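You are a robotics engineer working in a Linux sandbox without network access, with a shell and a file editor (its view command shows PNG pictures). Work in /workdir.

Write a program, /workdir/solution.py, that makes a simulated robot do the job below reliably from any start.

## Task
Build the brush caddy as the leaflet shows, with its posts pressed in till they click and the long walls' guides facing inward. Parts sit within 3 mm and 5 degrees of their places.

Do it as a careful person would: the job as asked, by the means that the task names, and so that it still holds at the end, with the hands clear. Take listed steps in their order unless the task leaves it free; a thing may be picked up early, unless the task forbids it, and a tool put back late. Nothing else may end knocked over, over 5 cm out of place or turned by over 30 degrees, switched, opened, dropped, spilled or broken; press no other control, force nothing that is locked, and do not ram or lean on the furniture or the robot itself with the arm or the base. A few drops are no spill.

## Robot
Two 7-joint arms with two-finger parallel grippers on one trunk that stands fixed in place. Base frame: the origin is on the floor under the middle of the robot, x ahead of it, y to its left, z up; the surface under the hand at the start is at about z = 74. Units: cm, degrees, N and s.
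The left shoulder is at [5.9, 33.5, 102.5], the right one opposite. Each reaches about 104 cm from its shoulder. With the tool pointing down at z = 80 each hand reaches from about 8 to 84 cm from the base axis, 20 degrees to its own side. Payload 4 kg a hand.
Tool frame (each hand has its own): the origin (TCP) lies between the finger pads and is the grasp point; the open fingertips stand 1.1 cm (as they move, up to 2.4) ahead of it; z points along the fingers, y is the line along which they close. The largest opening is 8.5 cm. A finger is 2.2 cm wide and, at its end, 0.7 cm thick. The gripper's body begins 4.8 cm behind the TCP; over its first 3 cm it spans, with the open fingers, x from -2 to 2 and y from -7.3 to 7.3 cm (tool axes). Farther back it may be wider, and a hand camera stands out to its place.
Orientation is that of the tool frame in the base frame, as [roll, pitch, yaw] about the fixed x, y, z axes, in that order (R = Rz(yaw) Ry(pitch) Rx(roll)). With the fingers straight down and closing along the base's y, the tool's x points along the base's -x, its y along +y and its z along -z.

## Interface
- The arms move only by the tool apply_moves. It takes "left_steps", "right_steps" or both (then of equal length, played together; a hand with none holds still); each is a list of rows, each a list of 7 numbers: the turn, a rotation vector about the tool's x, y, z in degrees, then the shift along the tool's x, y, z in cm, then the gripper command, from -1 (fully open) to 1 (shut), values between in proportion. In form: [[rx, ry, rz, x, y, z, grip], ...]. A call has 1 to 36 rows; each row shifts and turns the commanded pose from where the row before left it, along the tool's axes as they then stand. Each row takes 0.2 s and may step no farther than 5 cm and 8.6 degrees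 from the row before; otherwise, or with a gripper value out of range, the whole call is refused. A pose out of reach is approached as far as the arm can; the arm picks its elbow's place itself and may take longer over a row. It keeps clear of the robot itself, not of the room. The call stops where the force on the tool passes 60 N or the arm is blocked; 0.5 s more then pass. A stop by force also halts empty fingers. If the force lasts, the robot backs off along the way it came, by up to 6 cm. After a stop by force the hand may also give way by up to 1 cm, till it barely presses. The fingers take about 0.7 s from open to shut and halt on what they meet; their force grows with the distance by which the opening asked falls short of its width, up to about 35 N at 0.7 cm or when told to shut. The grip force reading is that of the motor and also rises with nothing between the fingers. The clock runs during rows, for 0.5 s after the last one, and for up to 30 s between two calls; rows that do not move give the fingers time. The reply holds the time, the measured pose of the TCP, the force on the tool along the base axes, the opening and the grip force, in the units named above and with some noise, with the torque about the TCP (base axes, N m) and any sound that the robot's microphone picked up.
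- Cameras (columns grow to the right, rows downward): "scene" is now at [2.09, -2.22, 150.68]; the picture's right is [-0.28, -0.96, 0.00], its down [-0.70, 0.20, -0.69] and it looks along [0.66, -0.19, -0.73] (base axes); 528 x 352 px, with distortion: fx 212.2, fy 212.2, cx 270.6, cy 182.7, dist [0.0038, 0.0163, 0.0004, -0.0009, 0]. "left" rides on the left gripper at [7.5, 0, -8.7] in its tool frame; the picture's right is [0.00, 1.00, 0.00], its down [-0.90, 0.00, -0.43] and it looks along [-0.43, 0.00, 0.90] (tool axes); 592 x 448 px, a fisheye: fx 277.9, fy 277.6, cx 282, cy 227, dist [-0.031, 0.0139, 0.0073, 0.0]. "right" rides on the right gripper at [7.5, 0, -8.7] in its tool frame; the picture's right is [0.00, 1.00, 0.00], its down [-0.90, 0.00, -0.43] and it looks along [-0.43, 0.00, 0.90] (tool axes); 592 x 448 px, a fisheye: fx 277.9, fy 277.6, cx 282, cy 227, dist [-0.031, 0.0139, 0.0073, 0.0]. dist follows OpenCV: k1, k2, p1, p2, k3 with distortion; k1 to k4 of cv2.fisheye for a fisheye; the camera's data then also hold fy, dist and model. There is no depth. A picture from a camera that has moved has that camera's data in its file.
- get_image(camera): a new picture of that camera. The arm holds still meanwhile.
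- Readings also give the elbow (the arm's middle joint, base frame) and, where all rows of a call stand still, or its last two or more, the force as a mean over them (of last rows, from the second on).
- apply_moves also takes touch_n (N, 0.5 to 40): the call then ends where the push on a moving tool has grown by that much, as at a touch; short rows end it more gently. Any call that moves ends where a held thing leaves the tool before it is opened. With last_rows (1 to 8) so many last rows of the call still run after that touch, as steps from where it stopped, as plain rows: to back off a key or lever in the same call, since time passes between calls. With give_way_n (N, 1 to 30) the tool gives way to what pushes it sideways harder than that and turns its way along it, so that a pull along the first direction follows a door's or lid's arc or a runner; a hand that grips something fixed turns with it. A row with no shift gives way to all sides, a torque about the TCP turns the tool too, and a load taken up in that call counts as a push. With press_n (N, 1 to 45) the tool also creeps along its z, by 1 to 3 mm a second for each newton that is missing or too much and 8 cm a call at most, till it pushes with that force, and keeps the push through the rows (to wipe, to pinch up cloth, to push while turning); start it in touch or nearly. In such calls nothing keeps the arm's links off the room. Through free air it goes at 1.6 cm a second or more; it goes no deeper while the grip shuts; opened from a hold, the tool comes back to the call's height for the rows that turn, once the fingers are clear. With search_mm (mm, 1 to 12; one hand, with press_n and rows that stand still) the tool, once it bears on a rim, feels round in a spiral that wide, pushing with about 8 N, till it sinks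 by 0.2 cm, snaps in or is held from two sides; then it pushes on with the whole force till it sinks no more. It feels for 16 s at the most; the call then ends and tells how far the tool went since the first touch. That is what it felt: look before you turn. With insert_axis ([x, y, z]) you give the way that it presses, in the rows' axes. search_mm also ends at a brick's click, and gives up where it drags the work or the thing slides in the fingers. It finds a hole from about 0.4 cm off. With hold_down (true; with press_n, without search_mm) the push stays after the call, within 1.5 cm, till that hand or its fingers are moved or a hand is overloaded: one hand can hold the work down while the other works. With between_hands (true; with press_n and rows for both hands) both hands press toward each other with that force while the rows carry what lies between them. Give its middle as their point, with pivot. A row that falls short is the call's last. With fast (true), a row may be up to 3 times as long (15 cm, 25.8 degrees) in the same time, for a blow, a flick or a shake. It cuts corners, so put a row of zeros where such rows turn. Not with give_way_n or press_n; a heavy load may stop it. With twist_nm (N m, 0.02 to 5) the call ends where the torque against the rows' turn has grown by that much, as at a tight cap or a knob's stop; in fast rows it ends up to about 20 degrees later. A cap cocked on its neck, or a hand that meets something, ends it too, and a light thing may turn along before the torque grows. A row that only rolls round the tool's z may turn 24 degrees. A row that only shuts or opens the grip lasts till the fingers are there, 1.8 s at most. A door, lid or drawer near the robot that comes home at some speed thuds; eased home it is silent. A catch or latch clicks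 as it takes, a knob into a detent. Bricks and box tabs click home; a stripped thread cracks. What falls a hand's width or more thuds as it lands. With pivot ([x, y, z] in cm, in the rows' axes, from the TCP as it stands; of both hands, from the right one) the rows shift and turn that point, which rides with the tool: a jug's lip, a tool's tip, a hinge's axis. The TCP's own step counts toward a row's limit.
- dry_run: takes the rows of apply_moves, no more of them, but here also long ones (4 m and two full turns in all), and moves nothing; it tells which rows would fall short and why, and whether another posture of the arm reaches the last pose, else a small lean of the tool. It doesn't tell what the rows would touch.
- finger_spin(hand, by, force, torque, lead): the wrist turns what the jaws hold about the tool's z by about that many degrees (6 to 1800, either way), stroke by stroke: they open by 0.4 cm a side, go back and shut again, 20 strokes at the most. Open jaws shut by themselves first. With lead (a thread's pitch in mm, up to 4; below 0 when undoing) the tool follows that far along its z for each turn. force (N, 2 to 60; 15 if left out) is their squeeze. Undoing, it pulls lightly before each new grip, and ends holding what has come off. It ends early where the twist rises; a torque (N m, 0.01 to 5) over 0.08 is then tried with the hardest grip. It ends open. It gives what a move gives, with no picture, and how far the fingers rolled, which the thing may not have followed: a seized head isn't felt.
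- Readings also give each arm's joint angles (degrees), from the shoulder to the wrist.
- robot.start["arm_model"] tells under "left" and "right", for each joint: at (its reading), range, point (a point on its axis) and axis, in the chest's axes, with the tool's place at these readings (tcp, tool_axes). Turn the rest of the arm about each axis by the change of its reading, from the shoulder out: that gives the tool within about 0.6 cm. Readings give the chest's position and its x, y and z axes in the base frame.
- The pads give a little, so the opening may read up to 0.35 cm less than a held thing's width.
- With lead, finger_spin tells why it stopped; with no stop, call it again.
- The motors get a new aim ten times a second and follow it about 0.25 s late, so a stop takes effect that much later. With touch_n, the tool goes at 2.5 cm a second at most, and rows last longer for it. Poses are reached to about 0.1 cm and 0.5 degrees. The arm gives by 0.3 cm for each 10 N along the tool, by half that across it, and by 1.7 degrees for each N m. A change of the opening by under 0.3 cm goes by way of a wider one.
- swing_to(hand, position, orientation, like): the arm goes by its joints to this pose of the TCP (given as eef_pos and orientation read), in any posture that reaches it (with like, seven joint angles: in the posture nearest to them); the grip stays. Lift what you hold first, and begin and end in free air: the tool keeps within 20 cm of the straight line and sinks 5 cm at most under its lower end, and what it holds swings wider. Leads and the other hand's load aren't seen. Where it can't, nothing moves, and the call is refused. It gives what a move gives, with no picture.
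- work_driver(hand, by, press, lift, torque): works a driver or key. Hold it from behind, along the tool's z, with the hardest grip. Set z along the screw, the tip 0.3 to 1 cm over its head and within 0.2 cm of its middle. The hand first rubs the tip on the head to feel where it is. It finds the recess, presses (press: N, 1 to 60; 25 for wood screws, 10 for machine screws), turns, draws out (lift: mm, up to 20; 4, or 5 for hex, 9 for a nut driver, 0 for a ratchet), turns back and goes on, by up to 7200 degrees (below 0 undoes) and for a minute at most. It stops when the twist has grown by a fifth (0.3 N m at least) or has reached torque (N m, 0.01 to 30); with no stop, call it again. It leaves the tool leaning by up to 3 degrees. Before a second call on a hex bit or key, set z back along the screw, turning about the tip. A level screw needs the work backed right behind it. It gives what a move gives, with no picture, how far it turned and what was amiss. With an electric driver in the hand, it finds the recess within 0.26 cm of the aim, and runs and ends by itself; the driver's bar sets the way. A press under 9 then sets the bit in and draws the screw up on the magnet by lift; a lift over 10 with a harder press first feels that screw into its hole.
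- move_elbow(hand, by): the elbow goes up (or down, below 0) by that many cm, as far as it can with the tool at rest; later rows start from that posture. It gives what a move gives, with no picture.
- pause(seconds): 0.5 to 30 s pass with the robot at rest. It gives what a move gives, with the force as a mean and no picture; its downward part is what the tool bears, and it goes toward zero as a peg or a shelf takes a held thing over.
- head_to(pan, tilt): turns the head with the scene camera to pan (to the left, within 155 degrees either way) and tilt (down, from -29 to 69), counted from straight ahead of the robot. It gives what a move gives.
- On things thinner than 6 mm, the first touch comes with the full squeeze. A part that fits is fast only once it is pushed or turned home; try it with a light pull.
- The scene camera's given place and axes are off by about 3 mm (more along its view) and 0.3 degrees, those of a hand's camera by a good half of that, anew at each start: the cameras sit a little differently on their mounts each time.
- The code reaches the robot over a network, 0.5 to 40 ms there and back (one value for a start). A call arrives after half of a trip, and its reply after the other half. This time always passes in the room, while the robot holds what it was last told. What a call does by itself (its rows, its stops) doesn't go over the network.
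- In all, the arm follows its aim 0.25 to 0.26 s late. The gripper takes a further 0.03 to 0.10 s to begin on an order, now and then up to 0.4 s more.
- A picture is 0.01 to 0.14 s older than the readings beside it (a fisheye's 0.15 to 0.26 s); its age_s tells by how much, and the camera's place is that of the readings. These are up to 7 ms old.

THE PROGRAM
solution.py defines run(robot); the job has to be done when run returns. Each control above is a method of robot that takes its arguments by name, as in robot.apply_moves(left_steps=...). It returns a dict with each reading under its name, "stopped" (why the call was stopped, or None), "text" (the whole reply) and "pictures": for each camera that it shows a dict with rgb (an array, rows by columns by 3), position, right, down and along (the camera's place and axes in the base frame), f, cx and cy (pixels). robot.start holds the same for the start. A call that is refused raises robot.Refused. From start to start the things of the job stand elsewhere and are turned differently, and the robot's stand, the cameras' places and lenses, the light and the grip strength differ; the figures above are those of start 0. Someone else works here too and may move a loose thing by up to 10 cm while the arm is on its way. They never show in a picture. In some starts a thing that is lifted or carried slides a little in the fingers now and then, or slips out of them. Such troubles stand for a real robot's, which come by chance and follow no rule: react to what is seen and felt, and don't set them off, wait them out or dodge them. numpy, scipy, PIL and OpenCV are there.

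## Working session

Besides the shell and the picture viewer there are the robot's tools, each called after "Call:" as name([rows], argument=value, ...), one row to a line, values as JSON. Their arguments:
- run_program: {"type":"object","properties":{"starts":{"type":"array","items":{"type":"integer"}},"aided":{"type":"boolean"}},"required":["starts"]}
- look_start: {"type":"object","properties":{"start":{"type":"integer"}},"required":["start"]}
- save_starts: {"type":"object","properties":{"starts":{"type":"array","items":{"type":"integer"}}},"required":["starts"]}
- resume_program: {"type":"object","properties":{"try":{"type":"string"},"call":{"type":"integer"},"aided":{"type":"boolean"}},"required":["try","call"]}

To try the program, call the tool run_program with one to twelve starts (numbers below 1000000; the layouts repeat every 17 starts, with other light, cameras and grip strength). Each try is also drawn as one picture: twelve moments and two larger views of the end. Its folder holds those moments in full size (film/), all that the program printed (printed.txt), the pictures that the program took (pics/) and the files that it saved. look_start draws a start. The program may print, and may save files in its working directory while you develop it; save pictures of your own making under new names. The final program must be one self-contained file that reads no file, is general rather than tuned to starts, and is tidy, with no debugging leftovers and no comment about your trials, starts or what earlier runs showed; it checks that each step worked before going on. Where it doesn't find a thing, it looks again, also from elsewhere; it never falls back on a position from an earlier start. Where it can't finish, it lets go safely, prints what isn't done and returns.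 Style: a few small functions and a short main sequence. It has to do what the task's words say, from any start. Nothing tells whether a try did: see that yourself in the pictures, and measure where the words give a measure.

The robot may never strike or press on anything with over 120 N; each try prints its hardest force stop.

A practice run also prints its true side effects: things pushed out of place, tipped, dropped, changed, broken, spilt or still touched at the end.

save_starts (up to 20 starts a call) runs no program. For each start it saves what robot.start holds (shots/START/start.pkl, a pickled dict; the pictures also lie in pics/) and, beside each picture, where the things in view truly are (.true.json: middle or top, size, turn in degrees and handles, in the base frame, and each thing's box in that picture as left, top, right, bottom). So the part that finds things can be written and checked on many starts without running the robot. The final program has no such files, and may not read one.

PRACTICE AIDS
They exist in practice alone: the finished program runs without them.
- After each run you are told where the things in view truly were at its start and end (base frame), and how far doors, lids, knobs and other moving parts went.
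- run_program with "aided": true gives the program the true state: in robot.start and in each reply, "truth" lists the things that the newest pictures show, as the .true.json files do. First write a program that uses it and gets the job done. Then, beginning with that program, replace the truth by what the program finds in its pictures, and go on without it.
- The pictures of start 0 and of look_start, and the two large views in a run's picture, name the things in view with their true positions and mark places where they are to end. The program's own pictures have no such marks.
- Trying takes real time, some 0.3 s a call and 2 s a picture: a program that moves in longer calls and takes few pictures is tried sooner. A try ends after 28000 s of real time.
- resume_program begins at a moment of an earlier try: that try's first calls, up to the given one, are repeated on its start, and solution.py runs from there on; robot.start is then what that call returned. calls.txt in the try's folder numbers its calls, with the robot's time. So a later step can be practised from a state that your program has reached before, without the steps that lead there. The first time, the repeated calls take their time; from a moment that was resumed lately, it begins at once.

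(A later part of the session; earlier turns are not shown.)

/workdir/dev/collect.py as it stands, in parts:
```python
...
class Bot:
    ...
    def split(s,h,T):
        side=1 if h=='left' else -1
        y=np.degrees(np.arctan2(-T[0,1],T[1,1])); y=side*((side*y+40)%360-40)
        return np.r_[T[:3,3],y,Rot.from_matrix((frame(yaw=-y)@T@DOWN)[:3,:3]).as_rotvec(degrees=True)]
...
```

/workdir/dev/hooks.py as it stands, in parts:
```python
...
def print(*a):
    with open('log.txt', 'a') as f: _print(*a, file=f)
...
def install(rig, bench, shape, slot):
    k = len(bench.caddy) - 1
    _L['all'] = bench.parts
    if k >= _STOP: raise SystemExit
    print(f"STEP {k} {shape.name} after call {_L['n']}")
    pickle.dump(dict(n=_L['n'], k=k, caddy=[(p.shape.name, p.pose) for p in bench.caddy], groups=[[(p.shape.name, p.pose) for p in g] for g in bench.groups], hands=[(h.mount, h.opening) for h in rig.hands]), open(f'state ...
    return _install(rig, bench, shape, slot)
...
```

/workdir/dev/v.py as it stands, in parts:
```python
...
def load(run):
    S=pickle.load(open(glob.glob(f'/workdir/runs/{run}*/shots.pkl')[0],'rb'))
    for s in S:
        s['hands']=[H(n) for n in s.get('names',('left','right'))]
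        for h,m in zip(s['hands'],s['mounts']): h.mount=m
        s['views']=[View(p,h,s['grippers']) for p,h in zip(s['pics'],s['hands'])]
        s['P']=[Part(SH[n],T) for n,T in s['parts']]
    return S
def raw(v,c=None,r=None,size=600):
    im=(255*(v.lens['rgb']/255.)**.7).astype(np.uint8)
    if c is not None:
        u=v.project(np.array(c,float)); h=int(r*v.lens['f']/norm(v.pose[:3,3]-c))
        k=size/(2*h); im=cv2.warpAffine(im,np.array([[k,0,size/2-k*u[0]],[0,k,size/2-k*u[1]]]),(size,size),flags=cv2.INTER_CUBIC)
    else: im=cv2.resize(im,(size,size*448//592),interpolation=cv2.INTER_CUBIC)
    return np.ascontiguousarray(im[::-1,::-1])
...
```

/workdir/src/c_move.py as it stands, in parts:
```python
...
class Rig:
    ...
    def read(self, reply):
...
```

Call:
run_program(starts=[1,3,4,6,7,12])

```text
start 1: the program ran to its end; ended at 507 s after 313 calls; force stops 0; side effects: none; picture: runs/015_start1/film.png
truly, at the start (base frame, cm): caddy base middle [48.4, -11.8, 74.8], turned -6.0 degrees; drain grate middle [48.6, -51.3, 75.7], turned 14.0 degrees; long wall panel middle [59.2, 22.0, 78.9], turned -90.0 degrees; end wall panel middle [48.0, 27.8, 78.9], turned -90.0 degrees; long wall panel middle [53.7, 22.0, 78.9], turned -90.0 degrees; end wall panel middle [48.0, 16.2, 78.9], turned -90.0 degrees; dividing panel middle [41.5, 22.0, 78.4], turned -90.0 degrees; top rim middle [48.8, -34.7, 77.0], turned -95.0 degrees; corner post middle [57.8, -26.5, 80.2], turned -95.0 degrees; corner post middle [57.2, -32.5, 80.2], turned -95.0 degrees; corner post middle [56.7, -38.5, 80.2], turned -95.0 degrees; corner post middle [56.1, -44.5, 80.2], turned -95.0 degrees; post block middle [47.0, -34.6, 75.3], turned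 -95.0 degrees; panel rack middle [49.0, 22.0, 74.9], turned -90.0 degrees; caddy leaflet middle [79.3, -27.8, 87.3], turned -95.0 degrees
truly, at the end (base frame, cm): caddy base middle [48.3, -11.8, 74.8], turned -7.0 degrees; drain grate middle [48.2, -11.7, 75.5], turned -6.0 degrees; long wall panel middle [48.6, -8.2, 79.9], turned -7.0 degrees; end wall panel middle [40.9, -11.1, 79.9], turned -97.0 degrees; long wall panel middle [47.8, -15.5, 79.9], turned 173.0 degrees; end wall panel middle [55.6, -12.6, 79.9], turned 83.0 degrees; dividing panel middle [48.2, -11.9, 80.2], turned 83.0 degrees; top rim middle [48.6, -34.7, 77.0], turned -95.0 degrees; corner post middle [56.1, -8.8, 80.2], turned -97.0 degrees; corner post middle [55.2, -16.5, 80.2], turned -97.0 degrees; corner post middle [41.4, -7.1, 80.2], turned -6.0 degrees; corner post middle [40.5, -14.8, 80.2], turned -97.0 degrees; panel rack middle [49.0, 22.0, 74.9], turned -90.0 degrees; post block middle [47.0, -34.6, 75.3], turned -95.0 degrees; caddy leaflet middle [79.3, -27.8, 87.3], turned -95.0 degrees
 in parts for parts in moved)], views)
    ~~~~~~~~^^^^^^^^^^^^^^^^^^^^^^^^^^^^^^^^^^^^^^^^^^^^^^^^^^^^^^^^^^^^^^^^^^^^^^^^^^^^^^^^^^^^^^^^^^^^^^^^
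  File "solution.py", line 729, in find_all
    raise Trouble(f"the {parts[0].shape.name} was not found")
<run_path>.Trouble: the top rim was not found

start 3: the program ran to its end; ended at 147 s after 61 calls; force stops 0; side effects: none; picture: runs/015_start3/film.png
truly, at the start (base frame, cm): caddy base middle [58.6, -9.5, 74.8], turned 108.0 degrees; drain grate middle [74.0, -54.6, 75.7], turned 77.0 degrees; long wall panel middle [74.2, 22.0, 78.9], turned -90.0 degrees; end wall panel middle [63.0, 27.8, 78.9], turned -90.0 degrees; long wall panel middle [68.7, 22.0, 78.9], turned -90.0 degrees; end wall panel middle [63.0, 16.2, 78.9], turned -90.0 degrees; dividing panel middle [56.5, 22.0, 78.4], turned -90.0 degrees; top rim middle [65.8, -36.0, 77.0], turned -90.0 degrees; corner post middle [74.0, -27.0, 80.2], turned -90.0 degrees; corner post middle [74.0, -33.0, 80.2], turned -90.0 degrees; corner post middle [74.0, -39.0, 80.2], turned -90.0 degrees; corner post middle [74.0, -45.0, 80.2], turned -90.0 degrees; panel rack middle [64.0, 22.0, 74.9], turned -90.0 degrees
truly, at the end (base frame, cm): caddy base middle [58.6, -9.5, 74.8], turned 108.0 degrees; drain grate middle [74.8, -55.2, 74.9], turned 81.0 degrees; long wall panel middle [74.2, 22.0, 78.9], turned -90.0 degrees; end wall panel middle [63.0, 27.8, 78.9], turned -90.0 degrees; long wall panel middle [68.7, 22.0, 78.9], turned -90.0 degrees; end wall panel middle [63.0, 16.2, 78.9], turned -90.0 degrees; dividing panel middle [56.5, 22.0, 78.4], turned -90.0 degrees; top rim middle [65.8, -36.0, 77.0], turned -90.0 degrees; corner post middle [74.0, -27.0, 80.2], turned -90.0 degrees; corner post middle [74.0, -33.0, 80.2], turned -90.0 degrees; corner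 post middle [74.0, -39.0, 80.2], turned -90.0 degrees; corner post middle [74.0, -45.0, 80.2], turned -90.0 degrees; post block middle [64.0, -36.0, 75.3], turned -90.0 degrees; green t-shirt middle [96.2, -83.3, 77.2]; panel rack middle [64.0, 22.0, 74.9], turned -90.0 degrees; caddy leaflet middle [92.7, -23.2, 87.3], turned -94.0 degrees
tion.py", line 885, in call
    r = getattr(s.r, name)(**kw)
           ~~~~~~~~~~~~^^
Refused: it found no way there; nothing moved

start 4: the program ran to its end; ended at 449 s after 270 calls; force stops 0; side effects: none; picture: runs/015_start4/film.png
truly, at the start (base frame, cm): caddy base middle [55.4, 3.0, 74.8], turned 126.0 degrees; drain grate middle [46.9, -33.2, 76.5], turned -179.0 degrees; long wall panel middle [69.2, 32.0, 78.9], turned -90.0 degrees; end wall panel middle [58.0, 37.8, 78.9], turned -90.0 degrees; long wall panel middle [63.7, 32.0, 78.9], turned -90.0 degrees; end wall panel middle [58.0, 26.2, 78.9], turned -90.0 degrees; dividing panel middle [51.5, 32.0, 78.4], turned -90.0 degrees; top rim middle [58.9, -26.6, 77.0], turned -85.0 degrees; corner post middle [66.3, -16.8, 80.2], turned -85.0 degrees; corner post middle [66.8, -22.8, 80.2], turned -85.0 degrees; corner post middle [67.4, -28.8, 80.2], turned -85.0 degrees; corner post middle [68.0, -34.8, 80.2], turned -85.0 degrees; post block middle [57.2, -26.7, 75.3], turned -85.0 degrees; panel rack middle [59.0, 32.0, 74.9], turned -90.0 degrees; caddy leaflet middle [89.4, -16.0, 87.3], turned -93.0 degrees
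truly, at the end (base frame, cm): caddy base middle [55.4, 3.2, 74.8], turned 126.0 degrees; drain grate middle [55.5, 3.3, 75.5], turned 126.0 degrees; long wall panel middle [58.3, 5.3, 79.9], turned -54.0 degrees; end wall panel middle [58.0, 37.8, 78.9], turned -90.0 degrees; long wall panel middle [52.5, 1.1, 79.9], turned 126.0 degrees; end wall panel middle [59.7, -2.8, 79.9], turned -144.0 degrees; dividing panel middle [51.5, 32.0, 78.4], turned -90.0 degrees; top rim middle [58.9, -26.6, 77.0], turned -85.0 degrees; corner post middle [63.0, -0.5, 80.2], turned -144.0 degrees; corner post middle [56.7, -5.1, 80.2], turned -54.0 degrees; corner post middle [54.2, 11.5, 80.2], turned 36.0 degrees; corner post middle [47.9, 6.9, 80.2], turned -54.0 degrees; post block middle [57.2, -26.7, 75.3], turned -85.0 degrees; panel rack middle [59.0, 32.0, 74.9], turned -90.0 degrees
in parts for parts in moved)], views)
    ~~~~~~~~^^^^^^^^^^^^^^^^^^^^^^^^^^^^^^^^^^^^^^^^^^^^^^^^^^^^^^^^^^^^^^^^^^^^^^^^^^^^^^^^^^^^^^^^^^^^^^^^
  File "solution.py", line 729, in find_all
    raise Trouble(f"the {parts[0].shape.name} was not found")
<run_path>.Trouble: the end wall was not found

start 6: the program ran to its end; ended at 1413 s after 805 calls; force stops 0; side effects: none; picture: runs/015_start6/film.png
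truly, at the start (base frame, cm): caddy base middle [49.5, -8.7, 74.8], turned 173.0 degrees; drain grate middle [47.8, -5.0, 76.5], turned -159.0 degrees; long wall panel middle [64.2, 22.0, 78.9], turned -90.0 degrees; end wall panel middle [53.0, 27.8, 78.9], turned -90.0 degrees; long wall panel middle [58.7, 22.0, 78.9], turned -90.0 degrees; end wall panel middle [53.0, 16.2, 78.9], turned -90.0 degrees; dividing panel middle [46.5, 22.0, 78.4], turned -90.0 degrees; top rim middle [57.3, -35.3, 77.0], turned -86.0 degrees; corner post middle [64.9, -25.7, 80.2], turned -86.0 degrees; corner post middle [65.3, -31.7, 80.2], turned -86.0 degrees; corner post middle [65.7, -37.7, 80.2], turned -86.0 degrees; corner post middle [66.0, -43.7, 80.2], turned -86.0 degrees; panel rack middle [54.0, 22.0, 74.9], turned -90.0 degrees; post block middle [55.5, -35.4, 75.3], turned -86.0 degrees; yellow dishcloth middle [81.1, 6.5, 76.5]; red napkin middle [86.5, 29.0, 75.8]
truly, at the end (base frame, cm): caddy base middle [49.7, -8.6, 74.8], turned 174.0 degrees; drain grate middle [49.8, -8.5, 75.5], turned 174.0 degrees; long wall panel middle [50.1, -4.9, 79.9], turned -6.0 degrees; end wall panel middle [42.4, -7.6, 79.9], turned -96.0 degrees; long wall panel middle [49.3, -12.2, 79.9], turned 173.0 degrees; end wall panel middle [57.1, -9.5, 79.9], turned -96.0 degrees; dividing panel middle [49.7, -8.5, 80.2], turned 83.0 degrees; top rim middle [49.6, -8.6, 85.0], turned -6.0 degrees; corner post middle [57.4, -5.5, 80.2], turned -97.0 degrees; corner post middle [56.6, -13.3, 80.2], turned -97.0 degrees; corner post middle [42.7, -3.9, 80.2], turned -7.0 degrees; corner post middle [41.9, -11.6, 80.2], turned -96.0 degrees; panel rack middle [54.0, 22.0, 74.9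], turned -90.0 degrees; yellow dishcloth middle [81.1, 6.5, 76.5]; post block middle [55.5, -35.4, 75.3], turned -86.0 degrees; caddy leaflet middle [86.6, -30.6, 87.3], turned -88.0 degrees

start 7: the program ran to its end; ended at 567 s after 324 calls; force stops 0; side effects: none; picture: runs/015_start7/film.png
truly, at the start (base frame, cm): caddy base middle [50.4, -10.7, 74.8], turned -89.0 degrees; drain grate middle [52.7, -21.7, 76.5], turned 59.0 degrees; long wall panel middle [59.2, 17.0, 78.9], turned -90.0 degrees; end wall panel middle [48.0, 22.8, 78.9], turned -90.0 degrees; long wall panel middle [53.7, 17.0, 78.9], turned -90.0 degrees; end wall panel middle [48.0, 11.2, 78.9], turned -90.0 degrees; dividing panel middle [41.5, 17.0, 78.4], turned -90.0 degrees; top rim middle [50.7, -39.7, 77.0], turned -89.0 degrees; corner post middle [58.8, -30.5, 80.2], turned -89.0 degrees; corner post middle [58.9, -36.5, 80.2], turned -89.0 degrees; corner post middle [59.0, -42.5, 80.2], turned -89.0 degrees; corner post middle [59.1, -48.5, 80.2], turned -89.0 degrees; post block middle [49.0, -39.7, 75.3], turned -89.0 degrees; panel rack middle [49.0, 17.0, 74.9], turned -90.0 degrees; caddy leaflet middle [78.1, -40.2, 87.3], turned -92.0 degrees; yellow dishcloth middle [76.1, 1.4, 76.5]
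truly, at the end (base frame, cm): caddy base middle [50.4, -10.6, 74.8], turned -89.0 degrees; drain grate middle [50.5, -10.5, 75.5], turned -89.0 degrees; long wall panel middle [54.1, -10.4, 79.9], turned -89.0 degrees; end wall panel middle [50.3, -3.1, 79.9], turned -179.0 degrees; long wall panel middle [46.8, -10.6, 79.9], turned 91.0 degrees; end wall panel middle [50.6, -17.9, 79.9], turned -179.0 degrees; dividing panel middle [50.5, -10.6, 80.2], turned 1.0 degrees; top rim middle [50.3, -10.6, 85.0], turned -89.0 degrees; corner post middle [54.4, -17.9, 80.2], turned -88.0 degrees; corner post middle [46.6, -18.0, 80.2], turned -89.0 degrees; corner post middle [54.2, -3.1, 80.2], turned -179.0 degrees; corner post middle [46.4, -3.2, 80.2], turned -179.0 degrees; panel rack middle [49.1, 17.0, 74.9], turned -90.0 degrees; yellow dishcloth middle [76.1, 1.4, 76.5]; post block middle [49.0, -39.7, 75.3], turned -89.0 degrees; caddy leaflet middle [78.1, -40.2, 87.3], turned -92.0 degrees

start 12: the program ran to its end; ended at 1014 s after 439 calls; force stops 0; side effects: pc post1 is still touched; picture: runs/015_start12/film.png
truly, at the start (base frame, cm): caddy base middle [54.0, 4.3, 74.8], turned -105.0 degrees; drain grate middle [64.3, -42.9, 75.7], turned -71.0 degrees; long wall panel middle [61.1, 32.9, 78.9], turned -91.0 degrees; end wall panel middle [50.0, 39.0, 78.9], turned -91.0 degrees; long wall panel middle [55.6, 33.0, 78.9], turned -91.0 degrees; end wall panel middle [49.7, 27.4, 78.9], turned -91.0 degrees; dividing panel middle [43.4, 33.4, 78.4], turned -91.0 degrees; top rim middle [56.9, -23.2, 77.0], turned -97.0 degrees; corner post middle [66.2, -15.3, 80.2], turned -97.0 degrees; corner post middle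 [65.4, -21.3, 80.2], turned -97.0 degrees; corner post middle [64.6, -27.2, 80.2], turned -97.0 degrees; corner post middle [63.8, -33.2, 80.2], turned -97.0 degrees; panel rack middle [50.9, 33.2, 74.9], turned -91.0 degrees; post block middle [55.1, -23.0, 75.3], turned -97.0 degrees; yellow dishcloth middle [81.1, 16.5, 76.5]; caddy leaflet middle [84.1, -19.3, 87.3], turned -92.0 degrees
truly, at the end (base frame, cm): caddy base middle [53.9, 4.4, 74.8], turned -104.0 degrees; drain grate middle [53.8, 4.4, 75.5], turned -104.0 degrees; long wall panel middle [61.1, 32.9, 78.9], turned -91.0 degrees; end wall panel middle [50.0, 39.0, 78.9], turned -91.0 degrees; long wall panel middle [55.6, 33.0, 78.9], turned -91.0 degrees; end wall panel middle [49.7, 27.4, 78.9], turned -91.0 degrees; dividing panel middle [43.4, 33.4, 78.4], turned -91.0 degrees; top rim middle [56.9, -23.2, 77.0], turned -97.0 degrees; corner post middle [52.0, 12.5, 80.2], turned 166.0 degrees; corner post middle [55.8, -41.9, 99.7], turned 155.0 degrees; corner post middle [64.6, -27.2, 80.2], turned -97.0 degrees; corner post middle [63.8, -33.2, 80.2], turned -97.0 degrees; panel rack middle [50.9, 33.2, 74.9], turned -91.0 degrees; post block middle [55.1, -23.0, 75.3], turned -97.0 degrees; red napkin middle [86.5, 39.0, 75.8]; caddy leaflet middle [84.1, -19.3, 87.3], turned -92.0 degrees
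ig, bench, shape, slot)
    ~~~~~~~^^^^^^^^^^^^^^^^^^^^^^^^^
  File "solution.py", line 925, in install
    return _install(rig, bench, shape, slot)
  File "solution.py", line 857, in install
    raise Trouble(f"the {shape.name} could not be set in")
<run_path>.Trouble: the post could not be set in
```

```bash
cd /workdir; for s in 1 3 4 6 7 12; do echo "== $s"; grep -E "STEP|placed|down|Looking|pop|thud|slip|left the" runs/015_start$s/log.txt | sed -E 's/ +/ /g; s/ after call//; s/^down \[ ?([-0-9.]+) ([-0-9.]+) ([-0-9.]+).*/d(\1 \2 \3)/; s/^placed ([0-9.]+) \[ ?([-0-9.]+) ([-0-9.]+) ([-0-9.]+).*/P\1(\2 \3 \4)/' | cut -c1-260 | tr '\n' ' ' | sed 's/STEP/\n/g'; echo; done
```

```text
== 1

 0 drain grate 18 d(-0.06 0.02 0.14) P0.97(-0.05 0.05 0.02) 
 1 post 43 d(-0.06 0.02 0.26) P0.79(-0.01 -0.02 0.06) 
 2 post 69 d(-0. -0.05 0.23) P0.74(0.03 0.02 0.05) 
 3 post 95 d(0.03 -0.1 0.22) P0.78(-0.03 -0.05 0.05) 
 4 post 121 d(-0.01 0.03 0.22) P0.74(0.11 0.08 0.17) 
 5 long wall 147 d(-0.03 0.05 0.04) P0.86(0.09 0.08 0.05) 
 6 long wall 173 d(-0.03 0.04 0.11) P0.87(-0.01 0.04 0.01) 
 7 end wall 199 d(-0.01 0.03 0.09) P0.81(0. -0.01 -0.01) 
 8 end wall 225 d(-0.13 -0. 0.46) P0.79(-0.08 0. -0.02) 
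 9 divider 251 d(-0.14 -0.05 0.04) P0.82(-0.05 -0.01 -0.01) 
 10 top rim 277  #288 t474.7 apply [32, 32] l [39.25, 22.05, 111.06] F[0.7, -0.7, 0.0] w8.54 r [52.91, -32.59, 89.23] F[0.1, -0.2, -0.2] w0.0 stopped in row 3 (right hand): the held thing left the tool; the comma {'heard': 'thud'} ['heard: thud'] Looking again: the top rim slipped out.  raise Trouble(f"the {lost.shape.name} slipped out") <run_path>.Trouble: the top rim slipped out 
== 3

 0 drain grate 18 Looking again: the drain grate was not gripped. Looking again: the drain grate is not where it was. 
== 4

 0 drain grate 18 d(-0.1 0.06 0.5) P0.96(-0.05 0.09 -0.03) 
 1 post 43 d(0.04 0.09 0.25) P0.63(0.06 -0.06 -0.07) 
 2 post 69 d(-0.05 -0.03 0.39) P0.5(-0.02 0.1 0.17) 
 3 post 95 d(-0.1 -0.04 1.25) d(-0.02 0.03 0.36) P0.6(0.04 0.06 -0.11) 
 4 post 131 d(-0. -0.02 0.97) d(0.01 -0.09 0.24) P0.86(-0.05 -0. 0.03) 
 5 long wall 167 d(0.02 -0.13 0.13) P0.88(-0.08 0.03 0.11) 
 6 long wall 193 d(-0.11 0.13 0.09) P0.85(-0.06 0.08 0.08) 
 7 end wall 219 d(-0.08 0.03 -0.05) P0.68(-0.18 0.01 0.36) Looking again: the end wall does not sit right. 
== 6

 0 drain grate 18 d(0.11 0.01 0.49) P0.98(0.09 0.05 0.07) 
 1 post 43 d(-0.07 0.07 0.96) d(0.03 0.09 1.) d(0.09 0.09 1.03) d(-0.07 0.03 0.99) d(-0.12 0. 0.98) d(0.08 0.11 0.99) d(-0.1 0.12 1.) Looking again: the post does not go in. d(-0.05 -0.17 0.21) P0.77(-0.05 -0.03 -0.01) 
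 2 post 153 d(0.04 -0.14 0.86) d(0.07 -0.16 0.88) d(0.01 0.05 0.97) d(-0.07 0. 1.) d(0.01 0.06 0.94) d(0.01 -0.01 0.23) P0.61(-0.07 -0.04 0.02) 
 3 post 229 d(-0.01 -0.16 0.93) d(0.16 0.08 0.94) d(-0.04 -0.01 0.98) d(0.02 0.09 0.23) P0.85(-0.05 0.04 -0.01) 
 4 post 285 d(0. 0.01 0.98) d(0.04 0.19 0.92) d(0.2 -0.03 0.99) d(-0.01 0.03 0.91) d(-0.07 -0.01 0.92) d(0.1 0.05 0.92) d(0.05 0.15 0.89) Looking again: the post does not go in. d(-0.02 -0.01 0.9) d(-0.02 -0. 0.91) d(0.04 0.08 0.95) d(-0.03 0.03 0.92) d(0.02 0.08 0.93) d(0.17 0.07 0.93) d(-0.04 -0.07 0.84) Looking again: the post does not go in. d(-0.03 -0.02 0.87) d(0.14 0.07 0.93) d(-0.03 0.07 0.91) d(-0.02 0.08 0.93) d(0.08 0.06 0.92) d(-0.03 -0.02 0.8) d(0.03 0.05 0.91) Looking again: the post does not go in. d(-0.03 0.07 0.95) d(0.16 -0.09 0.93) d(0.12 0.22 0.93) d(0.05 -0.01 0.92) d(-0.04 0.12 0.93) d(-0.08 -0.09 0.24) P0.73(-0.04 -0.01 -0.) 
 5 long wall 610 d(-0.14 -0.08 0.03) P0.85(0.05 0.04 0.01) 
 6 long wall 636 d(0.11 -0.01 0.04) P0.87(0.11 0.01 -0.01) 
 7 end wall 662 d(-0.12 0.02 -0.04) P0.81(-0.05 -0.03 -0.17) 
 8 end wall 688 d(0.04 -0.17 9.06) d(0.08 0.05 -0.02) P0.79(-0. -0.03 0.04) 
 9 divider 724 d(0.02 0. 0.03) P0.84(0.01 -0.04 -0.13) 
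 10 top rim 750 d(0.09 -0.05 0.72) d(0.19 0.13 0.99) d(0.22 0.01 1.03) d(0.06 -0.11 -0.04) P0.85(-0.1 -0.11 -0.07) 
== 7

 0 drain grate 18 d(0.03 0.02 0.44) P0.94(-0.06 0.1 0.) 
 1 post 43 d(0.02 -0. 0.83) d(-0.02 -0.05 0.85) d(-0.04 -0.01 0.2) P0.69(-0.03 -0.05 -0.04) 
 2 post 89 d(-0.05 -0.02 0.23) P0.61(-0.08 -0.01 0.02) 
 3 post 115 d(0.01 0. 0.25) P0.8(0.04 -0.06 0.06) 
 4 post 141 d(0.1 0. 0.26) P0.52(0.06 -0.06 -0.07) 
 5 long wall 167 d(-0.01 -0.01 0.06) P0.85(0.06 0.05 0.1) 
 6 long wall 194 d(-0.06 0.03 0.01) P0.8(-0.08 0.04 0.11) 
 7 end wall 220 d(0.08 0.03 -0.03) P0.78(-0. -0.01 0.01) 
 8 end wall 246 d(0.02 0.01 -0.02) P0.82(-0. -0.01 -0.) 
 9 divider 272 d(0.1 -0.05 -0.02) P0.82(0.02 -0.03 0.08) 
 10 top rim 298 d(0.03 -0.06 0.02) P0.89(0.05 -0.09 0.) 
== 12

 0 drain grate 18 d(0.03 -0.09 0.53) P0.91(0.01 -0.04 0.04) 
 1 post 43 d(-0.06 0. 0.24) P0.45(0.01 0.05 -0.2) 
 2 post 69 d(0.71 -2.51 1.35) d(1.36 -2.26 1.36) d(1.22 -2.13 1.47) d(0.97 -2.45 1.06) d(0.79 -1.96 1.86) d(1.1 -2.39 1.13) d(0.86 -2.06 1.13) Looking again: the post does not go in. d(0.83 -2.16 1.23) d(0.97 -2.2 1.33) d(1.06 -2.62 1.15) d(1.23 -2.42 1.28) d(1.12 -2.33 1.18) d(1.07 -2.13 1.18) d(0.92 -2.25 0.99) Looking again: the post does not go in. d(1.29 -2.31 1.3) d(1.02 -2.38 1.25) d(1.21 -2.32 1.15) d(1.1 -1.93 1.16) d(1.18 -2.32 1.38) d(0.98 -2.28 1.23) d(0.76 -2.19 1.37) Looking again: the post does not go in. d(1.03 -2.69 1.15) d(1.4 -2.24 1.4) d(0.81 -2.19 1.21) d(1.01 -2.19 1.14) d(0.93 -1.85 1.37) d(0.99 -2.42 1.3) d(0.91 -2.36 1.33) Looking again: the post does not go in. 
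```

```bash
cd /workdir && awk '/STEP 2/,0' runs/015_start12/log.txt | cut -c1-190 | sed -E 's/ +/ /g' | sed -n 1,26p; echo; awk '/STEP 0/,0' runs/015_start3/log.txt | cut -c1-170 | sed -E 's/ +/ /g' | grep -v '^ look' | sed -n 1,48p
```

```text
STEP 2 post after call 69
 grip right [ -0. -0.13 8.01 0. -12. 90. ] [ 59.99 5.57 56.46 -104.67] [ 68.51 36.02 76.67 -143.21] 0.6
 #70 t150.3 apply [34, 34] l [44.6, 38.89, 110.9] F[-0.5, -0.2, 0.4] w8.51 r [65.43, -21.6, 95.98] F[0.0, -0.1, 0.7] w3.75 
 look 10 (#72)
 best post 1 0.82 [ 65.36 -21.25 75.6 0. -0. -7.22] [0.82] 0.0
 #73 t152.4 apply [2] r [65.21, -21.11, 89.25] F[0.4, -0.6, 0.9] w3.75 
 #74 t154.3 apply [7] {'touch_n': 6} r [65.35, -21.65, 85.87] F[0.0, -0.3, 0.6] w3.75 
 #75 t156.6 apply [9] {'touch_n': 6} r [65.37, -21.56, 84.59] F[-0.8, 0.0, -0.1] w3.75 
 #76 t158.6 apply [7] {'touch_n': 6} r [65.25, -21.49, 83.69] F[0.5, -0.4, -0.6] w3.75 
 #77 t159.5 apply [1] r [65.25, -21.47, 83.63] F[-0.3, -0.1, 0.0] w2.02 
 #78 t160.7 apply [3] r [65.31, -21.44, 86.14] F[0.4, 0.0, 0.0] w2.02 
 #79 t162.0 apply [4] r [65.41, -21.41, 96.35] F[-0.6, -0.8, -0.2] w2.02 
 #80 t169.4 apply [34, 34] l [54.64, 28.47, 101.03] F[0.8, 0.1, 0.2] w8.51 r [59.36, 10.45, 96.27] F[-0.1, 0.1, -0.3] w2.02 
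 look 11 (#83)
 best post 5 0.81 [ 58.21 12.06 88.66 -8.31 11.34 -88.96] [0.69 0.8 ] 0.5
 best base 1 0.9 [53.84 4.39 75.58 -0. -0. 75.74] [0.85 0.92] 0.4
 #84 t174.8 apply [10] r [59.55, 10.48, 96.18] F[-0.4, -0.1, -0.8] w2.02 
 #85 t175.8 apply [19] {'touch_n': 6} r [59.57, 10.33, 95.61] F[-0.2, 0.7, 0.2] w2.02 
 #86 t178.1 apply [9] {'touch_n': 6} r [59.6, 10.18, 94.33] F[0.0, -0.1, -0.4] w2.02 
 #87 t185.9 apply [36] {'touch_n': 6} r [59.78, 8.99, 89.41] F[1.0, 0.8, -1.3] w2.02 
 #88 t192.0 apply [28] {'touch_n': 6} r [59.87, 7.9, 85.86] F[-0.5, -0.4, -0.7] w2.02 
 #89 t194.1 apply [8] {'touch_n': 6} r [59.87, 7.82, 84.79] F[-1.0, 0.1, 0.1] w2.02 
down [ 0.71 -2.51 1.35 -0.01 2.43 -11.94] [-0.02 0.01 0. ]
 #90 t195.1 apply [6] r [59.95, 7.8, 87.1] F[0.2, 0.4, 0.4] w2.02 
 #91 t197.3 apply [8, 8] l [54.65, 28.34, 101.16] F[-0.5, 0.0, -0.3] w8.51 r [59.47, 10.56, 96.2] F[-0.9, -0.9, 0.7] w2.02 
 look 12 (#94)

STEP 0 drain grate after call 18
 grip right [ -3.38 0.25 1.17 -11.25 23.59 -4.55] [ 76.83 -10.21 102.44 -87.1 ] [59.82 15.43 64.53 95.9 ] 1.5
 #19 t66.0 apply [9, 9] l [49.28, 25.24, 110.96] F[0.0, -0.5, -0.5] w8.5 r [73.45, -58.08, 90.19] F[1.1, -0.4, -1.2] w6.64 
 best drain grate 1 0.96 [ 74.37 -54.62 76.53 20.59 -0.2 76.78] [0.96] 0.1
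 #22 t69.2 apply [3] r [73.31, -58.03, 88.06] F[-0.2, -0.3, -0.2] w6.61 
 #23 t70.6 apply [17] {'touch_n': 6} r [73.21, -57.99, 87.04] F[0.7, 0.2, -0.6] w6.61 
 #24 t73.0 apply [9] {'touch_n': 6} r [73.27, -58.02, 85.91] F[-0.1, -0.3, -0.6] w6.61 
 #25 t81.0 apply [36] {'touch_n': 6} r [72.73, -57.79, 80.97] F[0.4, -0.2, 0.9] w6.61 
 #26 t85.5 apply [19] {'touch_n': 6} r [72.37, -57.73, 78.65] F[-1.1, -0.4, 0.4] w6.61 
 #27 t87.2 apply [1] r [72.37, -57.76, 78.68] F[-0.2, 0.1, 0.3] w0.0 
 #28 t88.6 apply [1] r [72.37, -57.76, 78.67] F[1.0, -0.2, 0.3] w6.6 
 #29 t89.5 apply [2] r [72.33, -57.69, 80.82] F[0.6, 0.2, -0.2] w6.6 
 #30 t90.5 apply [6] r [72.26, -57.72, 81.73] F[-0.6, 0.2, -0.6] w8.54 
Looking again: the drain grate was not gripped.
 #31 t98.4 apply [36, 36] l [45.1, 22.09, 105.21] F[-0.2, 0.3, -0.4] w8.5 r [45.8, -22.86, 104.39] F[1.3, -0.1, 0.2] w8.54 
 #32 t99.2 apply [1, 1] l [45.08, 22.01, 105.01] F[-0.6, -0.1, 0.1] w8.5 r [45.01, -21.89, 104.96] F[-0.8, 0.2, 0.4] w8.54 
 #36 t101.9 apply [5, 5] l [62.12, 27.97, 102.97] F[0.1, 0.3, -0.5] w8.5 r [62.1, -28.09, 103.04] F[-0.2, 0.0, -1.0] w8.54 
 #40 t104.5 apply [4, 4] l [55.86, 41.94, 103.07] F[0.1, 0.3, 0.1] w8.5 r [55.9, -41.96, 103.04] F[-0.7, 0.7, 0.1] w8.54 
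 best base 1 0.95 [ 58.63 -9.4 75.55 0. 0. -72.09] [0.91 0.88 0.73 0.88 0.47 0.87] 0.3
 best top rim 1 0.81 [ 65.87 -35.98 77.42 -0. 0. -89.91] [0.57 0.72 0. 0.9 0. 0.83] 0.5
 best post 1 0.85 [ 73.97 -44.89 75.56 -0.01 -0. -0.18] [0.9 0.71 0. 0.89 0. 0.86] 1.0
 best long wall 1 0.95 [68.97 22.11 74.57 -0.01 -0. 90.15] [0.92 0.92 0.91 0.27 0.89 0. ] 0.6
 best divider 1 0.92 [ 56.5 22.11 74.6 -0. -0. -89.69] [0.83 0.78 0.69 0. 0.77 0. ] 0.2
 best drain grate 1 0.61 [ 75.23 -55.06 76.18 20.59 -0.05 76.37] [0. 0.43 0. 0.31 0. 0.67] 0.2
 grip right [ -3.38 0.25 1.17 11.25 -23.59 175.45] [ 77.86 -10.28 102.54 91.92] [ 59.82 15.45 64.52 -84.13] 0.9
 #44 t117.6 apply [36, 36] l [49.38, 25.16, 111.01] F[0.1, -0.5, 0.2] w8.5 r [73.95, -57.87, 90.59] F[-0.5, 0.7, 0.5] w6.61 
 best drain grate 1 0.34 [ 75.03 -55.06 76.24 20.52 -1.78 80.98] [0.34] 0.1
Looking again: the drain grate is not where it was.
 #47 t126.7 apply [36, 36] l [45.08, 22.11, 105.26] F[0.2, -0.2, -0.1] w8.5 r [45.77, -22.89, 104.63] F[0.5, -1.0, 0.3] w6.61 
 #48 t127.4 apply [1, 1] l [45.04, 22.07, 105.08] F[0.1, 0.6, 0.5] w8.5 r [45.09, -21.98, 105.03] F[-1.1, 0.5, -0.2] w6.61 
 #52 t130.8 apply [5, 5] l [62.03, 28.0, 103.01] F[-0.4, -0.3, 0.0] w8.5 r [61.97, -27.85, 103.22] F[0.0, -0.5, 0.9] w6.61 
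 #56 t134.2 apply [4, 4] l [56.11, 41.87, 102.96] F[0.6, 0.1, 0.0] w8.5 r [55.98, -42.11, 102.77] F[0.1, 0.5, -0.4] w6.61 
 best base 1 0.96 [ 58.62 -9.39 75.55 0. 0. -72.1 ] [0.91 0.9 0.7 0.89 0.43 0.87] 0.2
 best top rim 1 0.85 [ 65.86 -35.97 77.42 -0. 0.01 -89.94] [0.57 0.81 0. 0.91 0. 0.86] 0.3
 best post 1 0.83 [ 73.85 -44.89 75.55 -0.01 -0. -0.67] [0.89 0.67 0. 0.88 0. 0.82] 0.7
 best long wall 1 0.96 [68.97 22.11 74.56 -0.01 -0. 90.17] [0.9 0.93 0.94 0.27 0.91 0. ] 0.5
 best divider 1 0.93 [ 56.49 22.11 74.6 -0. -0. -89.57] [0.83 0.76 0.69 0. 0.79 0. ] 0.1
 best drain grate 1 0.62 [ 75.37 -55.1 76.11 20.59 0.05 76.11] [0. 0. 0. 0.28 0. 0.69] 0.2
 grip right [ -3.38 0.25 1.17 -11.25 23.59 -4.55] [ 78.05 -10.27 102.59 -88.35] [59.82 15.46 64.51 95.86] 1.0
 #60 t146.8 apply [36, 36] l [49.29, 25.18, 110.97] F[-0.5, -0.7, 0.6] w8.5 r [73.72, -57.87, 90.47] F[-0.1, 0.1, 0.4] w6.61 
Traceback (most recent call last):
 File "solution.py", line 937, in run
 else: _run(robot)
 ~~~~^^^^^^^
 File "solution.py", line 869, in run
 install(rig, bench, shape, slot)
 ~~~~~~~^^^^^^^^^^^^^^^^^^^^^^^^^
 File "solution.py", line 925, in install
```

View /workdir/runs/015_start3/film.png

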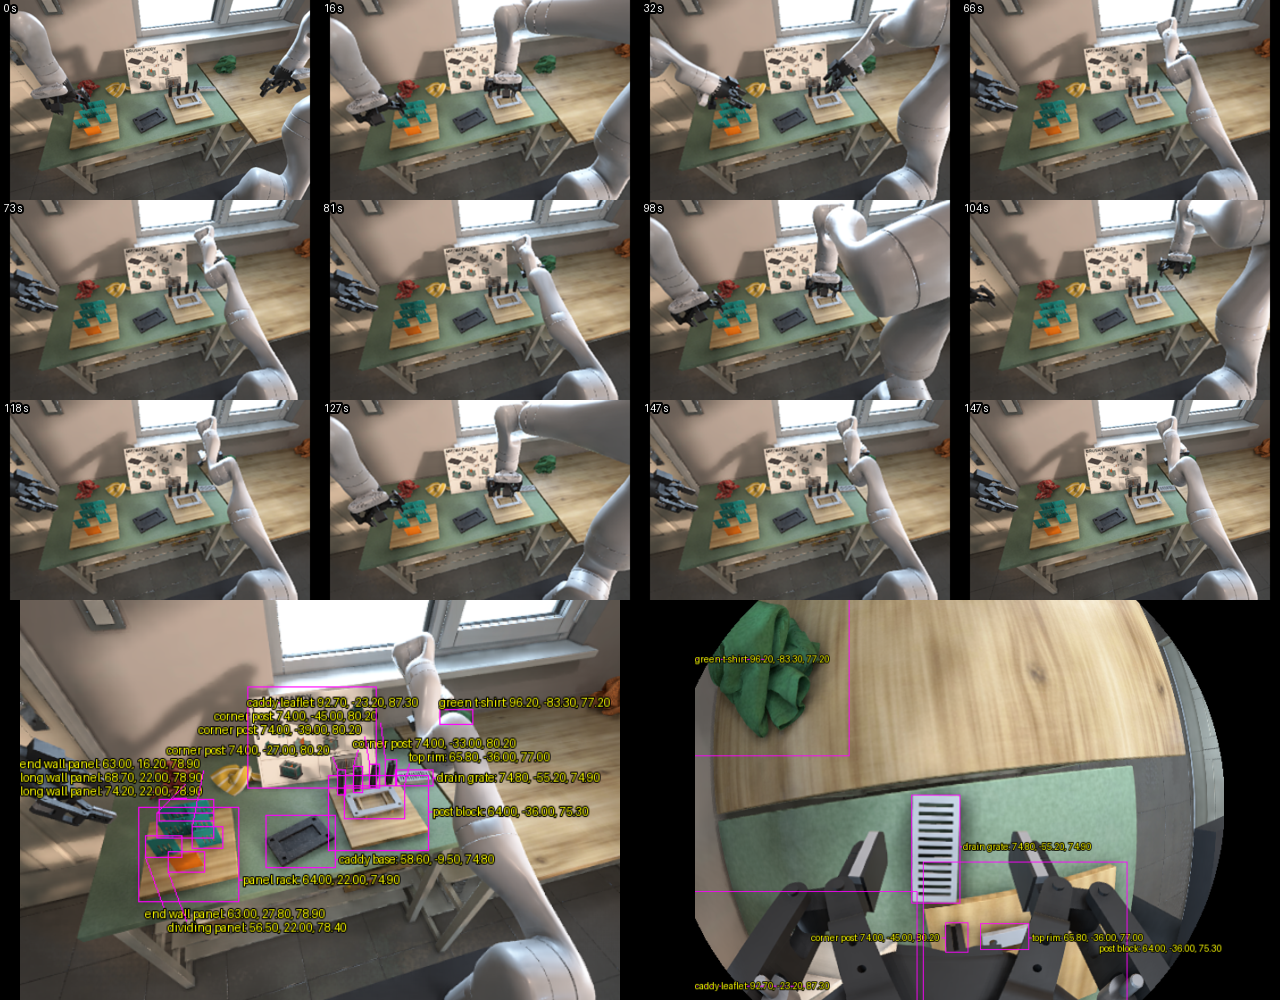

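```bash
cd /workdir && cat dev/t.py | head -30; cat > /tmp/a.py <<'E'
exec(open('/workdir/dev/v.py').read())
S=load('015_start3'); T=load('015_start12'); U=load('015_start4'); V=load('015_start7')
print([(s['n'],s['names']) for s in S])
ims=[raw(S[7]['views'][0],(74.4,-54.6,75.5),10,400),raw(S[-1]['views'][-1],(74.4,-54.6,75.5),10,400),raw(T[4]['views'][0],(64.3,-42.9,75.5),10,400),
 raw(U[1]['views'][1],(46.9,-33.2,75.5),10,400),raw(V[0]['views'][1],(52.7,-21.7,75.5),10,400),raw(V[6]['views'][0],(52.7,-21.7,75.5),10,400)]
cv2.imwrite('/tmp/o.png',np.vstack([np.hstack(ims[:3]),np.hstack(ims[3:])])[:,:,::-1])
E
python3 /tmp/a.py
```

```text
import pickle,time,json,glob,sys,os
import numpy as np
np.set_printoptions(precision=2,suppress=True,linewidth=200)
exec(open('/workdir/src/a_geo.py').read()+open('/workdir/src/b_see.py').read())
class H:
    def __init__(s,n): s.name=n; s.mount=np.eye(4)
def mkviews(S,hands):
    V={}
    for s in S:
        st=s['state']
        g=[(frame(st[h+'_eef_pos'],*st[h+'_orientation'][::-1]),hand_boxes(st[h+'_width'])) for h in hands]
        V[s['tag']+s['hand'][0]]=View(s['pic'],hands[s['hand']],g)
    return V
def draw(view,parts,scene=(),z=2,crop=True,size=None):
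    im=cv2.resize((255*(view.lens['rgb']/255.)**.7).astype(np.uint8),None,fx=z,fy=z,interpolation=cv2.INTER_CUBIC); A=[]
    for p in parts:
        o={*scene,*parts}
        off=np.arange(-3,3.1,.5)
        _,px,n=outline(view,p,o)
        if not len(px): continue
        d,w=nearest_edges(edge_profiles(view,p,px,n,off),off); A.append(px)
        for u,dd,ww in zip(px,d,w):
            cv2.circle(im,tuple(np.int32(((u+.5)*z-.5)*16)),16,(0,255,0) if abs(dd)<.9 and ww>.5 else (255,0,0),-1,cv2.LINE_AA,4)
    if crop and A:
        A=np.vstack(A)*z; c=(A.min(0)+A.max(0))/2; h=np.ptp(A,axis=0).max()/2+15*z
        im=cv2.getRectSubPix(im,(int(2*h),int(2*h)),tuple(map(float,c)))
    if size: im=cv2.resize(im,(size,size) if crop else (size,size*448//592),interpolation=cv2.INTER_AREA)
    return im[::-1,::-1]
def save(n,ims,cols=4):
    ims=list(ims); ims+=[ims[0]*0]*(-len(ims)%cols)
[(6, ['left', 'right']), (10, ['left', 'right']), (14, ['left', 'right']), (18, ['left', 'right']), (21, ['right']), (35, ['left', 'right']), (39, ['left', 'right']), (43, ['left', 'right']), (46, ['right']), (51, ['left', 'right']), (55, ['left', 'right']), (59, ['left', 'right'])]
```

View /tmp/o.png

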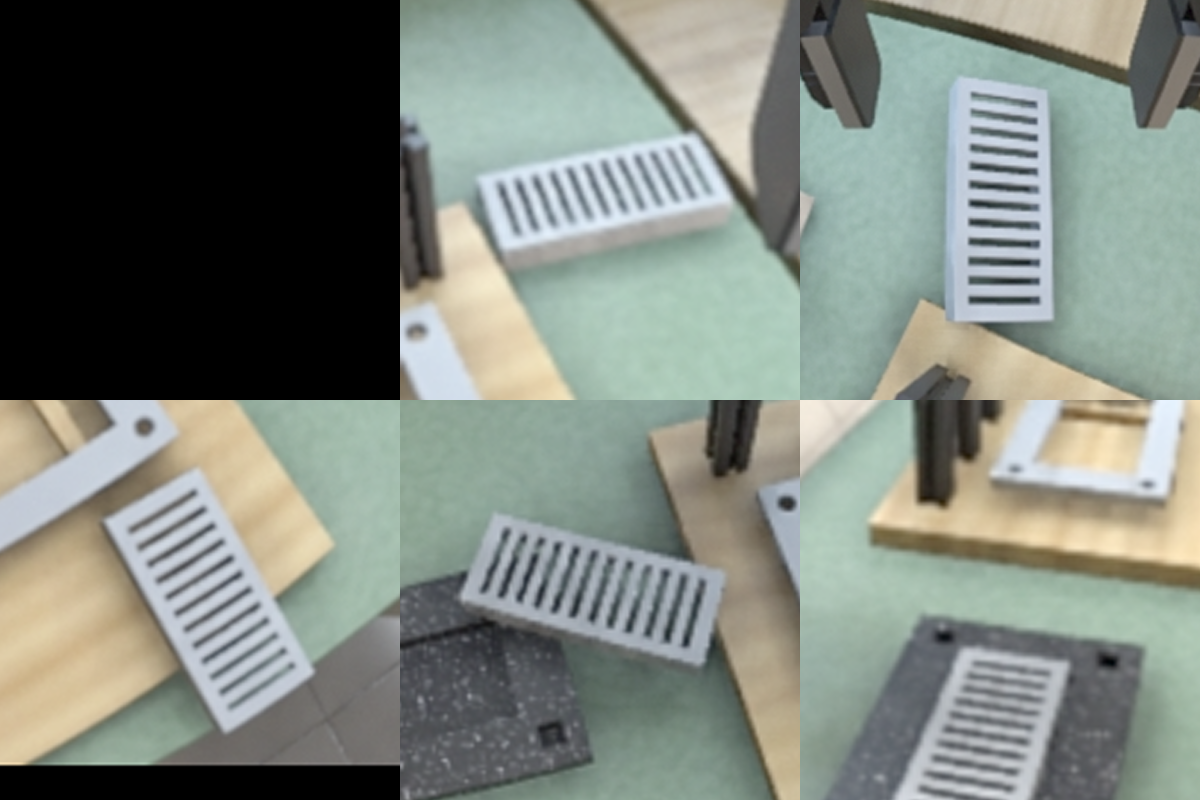

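```bash
cd /workdir && cat > /tmp/a.py <<'E'
exec(open('/workdir/dev/v.py').read())
import re
L=open('/workdir/runs/015_start6/log.txt').read().split('STEP')
for k in (2,3,5):
    t=L[k]; print(t.split('\n')[0], t.split('\n')[1][:100])
    P=np.array([[float(x) for x in m.split()] for m in re.findall(r'best post 5 [\d.]+ \[([^\]]*)\]',t)])
    A=np.array([[float(x) for x in m.split()] for m in re.findall(r'best post 5 [\d.]+ \[[^\]]*\] \[([^\]]*)\]',t)])
    B=np.array([[float(x) for x in m.split()] for m in re.findall(r'best base 1 [\d.]+ \[([^\]]*)\]',t)])
    print(' post mean',P.mean(0),'sd',P.std(0),A.mean(0)); print(' base',B.mean(0),'sd',B.std(0))
    ls=t.split('\n'); i=[j for j,l in enumerate(ls) if 'snap' in l][0]
    for l in ls[i-9:i+3]: print(re.sub(' +',' ',l)[:130])
    print([re.sub(' +',' ',l)[:80] for l in ls if 'best post 2' in l])
E
python3 /tmp/a.py; grep -E "fit base|search base" runs/015_start6/log.txt
```

```text
 1 post after call 43   grip right [-0.   -0.    7.83  0.   -0.   90.  ] [  60.73    7.57   61.79 -102.17] [  63.48   28.4
 post mean [57.58 -5.41 88.29 -0.13 -0.3  68.34] sd [0.08 0.12 0.09 0.28 0.14 0.19] [0.79 0.57]
 base [49.65 -8.55 75.54  0.    0.   -6.54] sd [0.01 0.01 0.01 0.   0.   0.03]
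 look 18 (#141)
 best post 5 0.72 [57.57 -5.49 88.43 -0.23 -0.46 68.59] [0.78 0.55] 0.3
 best base 1 0.95 [49.63 -8.55 75.55 -0. 0. -6.57] [0.93 0.93] 0.2
 #142 t275.3 apply [9] r [57.29, -5.51, 95.93] F[0.2, -0.4, -0.1] w1.98 
 #143 t279.6 apply [19] {'touch_n': 6} r [57.67, -5.45, 86.66] F[1.2, 0.1, -0.9] w1.98 
 #144 t281.9 apply [9] {'touch_n': 6} r [57.63, -5.42, 85.38] F[-0.3, 1.0, 0.1] w1.98 
 #145 t283.9 apply [7] {'touch_n': 6} r [57.39, -5.51, 84.47] F[0.6, -0.1, 0.1] w1.98 
 #146 t286.0 apply [8] {'touch_n': 6} r [57.32, -5.59, 83.39] F[-0.3, -0.1, 1.4] w1.98 
down [-0.05 -0.17 0.21 -0.13 -0.26 -0.25] [-0.06 0.1 -0.01]
 #147 t287.9 apply [9] {'touch_n': 10} r [57.3, -5.52, 83.3] F[0.3, 0.4, -0.6] w1.98 stopped in row 7 (right hand): the force on t
 #148 t288.8 apply [1] r [57.2, -5.52, 83.27] F[1.0, 0.1, 0.5] w3.71 
 #149 t290.1 apply [4] r [57.41, -5.53, 88.0] F[-0.5, -0.1, 0.6] w3.71 
[' best post 2 0.77 [57.39 -5.52 75.53 -0.04 -0.13 -6.5 ] [0.65 0.8 ] 0.1']
 2 post after call 153   grip right [-0.   -0.    7.83  0.   -0.   90.  ] [ 60.67   1.79  61.7  -96.65] [  59.82   21.8    
 post mean [ 56.68 -13.05  88.38  -0.22  -0.78  68.49] sd [0.07 0.15 0.17 0.07 0.33 0.13] [0.63 0.52]
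 base [49.62 -8.55 75.54  0.   -0.01 -6.35] sd [0.02 0.03 0.   0.   0.01 0.18]
 look 26 (#217)
 best post 5 0.67 [ 56.73 -12.94 88.25 -0.36 -0.97 68.55] [0.69 0.55] 0.4
 best base 1 0.88 [49.6 -8.55 75.54 0. -0.02 -6.46] [0.88 0.82] 0.3
 #218 t409.0 apply [9] r [56.49, -12.95, 96.06] F[1.1, -0.5, 0.7] w1.99 
 #219 t413.4 apply [19] {'touch_n': 6} r [56.43, -13.14, 86.69] F[0.9, -0.8, 0.0] w1.99 
 #220 t415.7 apply [9] {'touch_n': 6} r [56.45, -13.21, 85.52] F[-0.6, 0.1, 0.2] w1.99 
 #221 t417.6 apply [7] {'touch_n': 6} r [56.52, -13.32, 84.67] F[0.1, -0.3, 0.9] w1.99 
 #222 t419.7 apply [8] {'touch_n': 6} r [56.51, -13.15, 83.51] F[-0.8, -1.6, 0.4] w1.99 
down [ 0.01 -0.01 0.23 -0.26 -0.05 0.01] [-0.1 0.03 -0.05]
 #223 t421.6 apply [9] {'touch_n': 10} r [56.51, -13.06, 83.38] F[0.1, -0.4, 0.6] w1.99 stopped in row 7 (right hand): the force o
 #224 t422.6 apply [1] r [56.51, -13.07, 83.38] F[-0.4, 0.5, 0.5] w3.68 
 #225 t423.9 apply [4] r [56.61, -13.21, 88.08] F[0.8, 0.5, -0.7] w3.68 
[' best post 2 0.61 [ 56.54 -13.16 75.56 0.13 0.04 -5.85] [0.63 0.48] 0.2']
 4 post after call 285   grip right [-0.   -0.    7.83  0.   -0.   90.  ] [ 62.2   -9.54  64.03 -84.63] [  48.92   31.4    
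 post mean [ 42.05 -11.43  88.28  -0.62  -0.81  68.49] sd [0.16 0.13 0.13 0.24 0.23 0.21] [0.68 0.51]
 base [49.78 -8.44 75.58  0.05 -0.1  -6.31] sd [0.01 0.02 0.01 0.02 0.04 0.13]
 look 70 (#598)
 best post 5 0.67 [ 41.96 -11.53 88.26 -0.39 -0.63 68.25] [0.74 0.49] 0.5
 best base 1 0.87 [49.8 -8.44 75.58 0.08 -0.15 -6.35] [0.83 0.89] 0.5
 #599 t1104.9 apply [9] r [41.9, -11.61, 96.06] F[0.2, 0.4, -0.2] w1.98 
 #600 t1109.2 apply [19] {'touch_n': 6} r [42.08, -11.75, 86.65] F[-0.8, 1.1, -0.4] w1.98 
 #601 t1111.5 apply [9] {'touch_n': 6} r [41.99, -11.6, 85.45] F[0.1, 0.3, -0.3] w1.98 
 #602 t1113.2 apply [6] {'touch_n': 6} r [41.86, -11.68, 84.72] F[-0.5, -0.2, -0.2] w1.98 
 #603 t1115.4 apply [8] {'touch_n': 6} r [41.88, -11.74, 83.56] F[-0.6, 0.4, -0.2] w1.98 
down [-0.08 -0.09 0.24 -0.17 0.12 0.2 ] [ 0.04 -0.02 0.01]
 #604 t1117.1 apply [9] {'touch_n': 10} r [41.86, -11.68, 83.39] F[-0.1, -0.4, 0.5] w1.98 stopped in row 6 (right hand): the force
 #605 t1118.2 apply [1] r [41.91, -11.8, 83.39] F[1.1, 0.4, -0.1] w3.69 
 #606 t1120.3 apply [4] r [42.1, -11.51, 87.84] F[0.2, 0.1, -0.8] w3.69 
[' best post 2 0.73 [ 41.94 -11.59 75.56 -0.07 -0.15 -5.86] [0.84 0.46] 0.1']
  search base 0.86 [49.53 -8.75 75.56 -0.   -0.   -6.63] 2.2
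  fit base 1 [49.55 -8.59 75.56  0.   -0.   -6.67] moved [-0.    0.17 -0.    0.   -0.   -0.04] [0.84 0.8  0.6  0.74 0.8  0.74 0.83 0.77]
```

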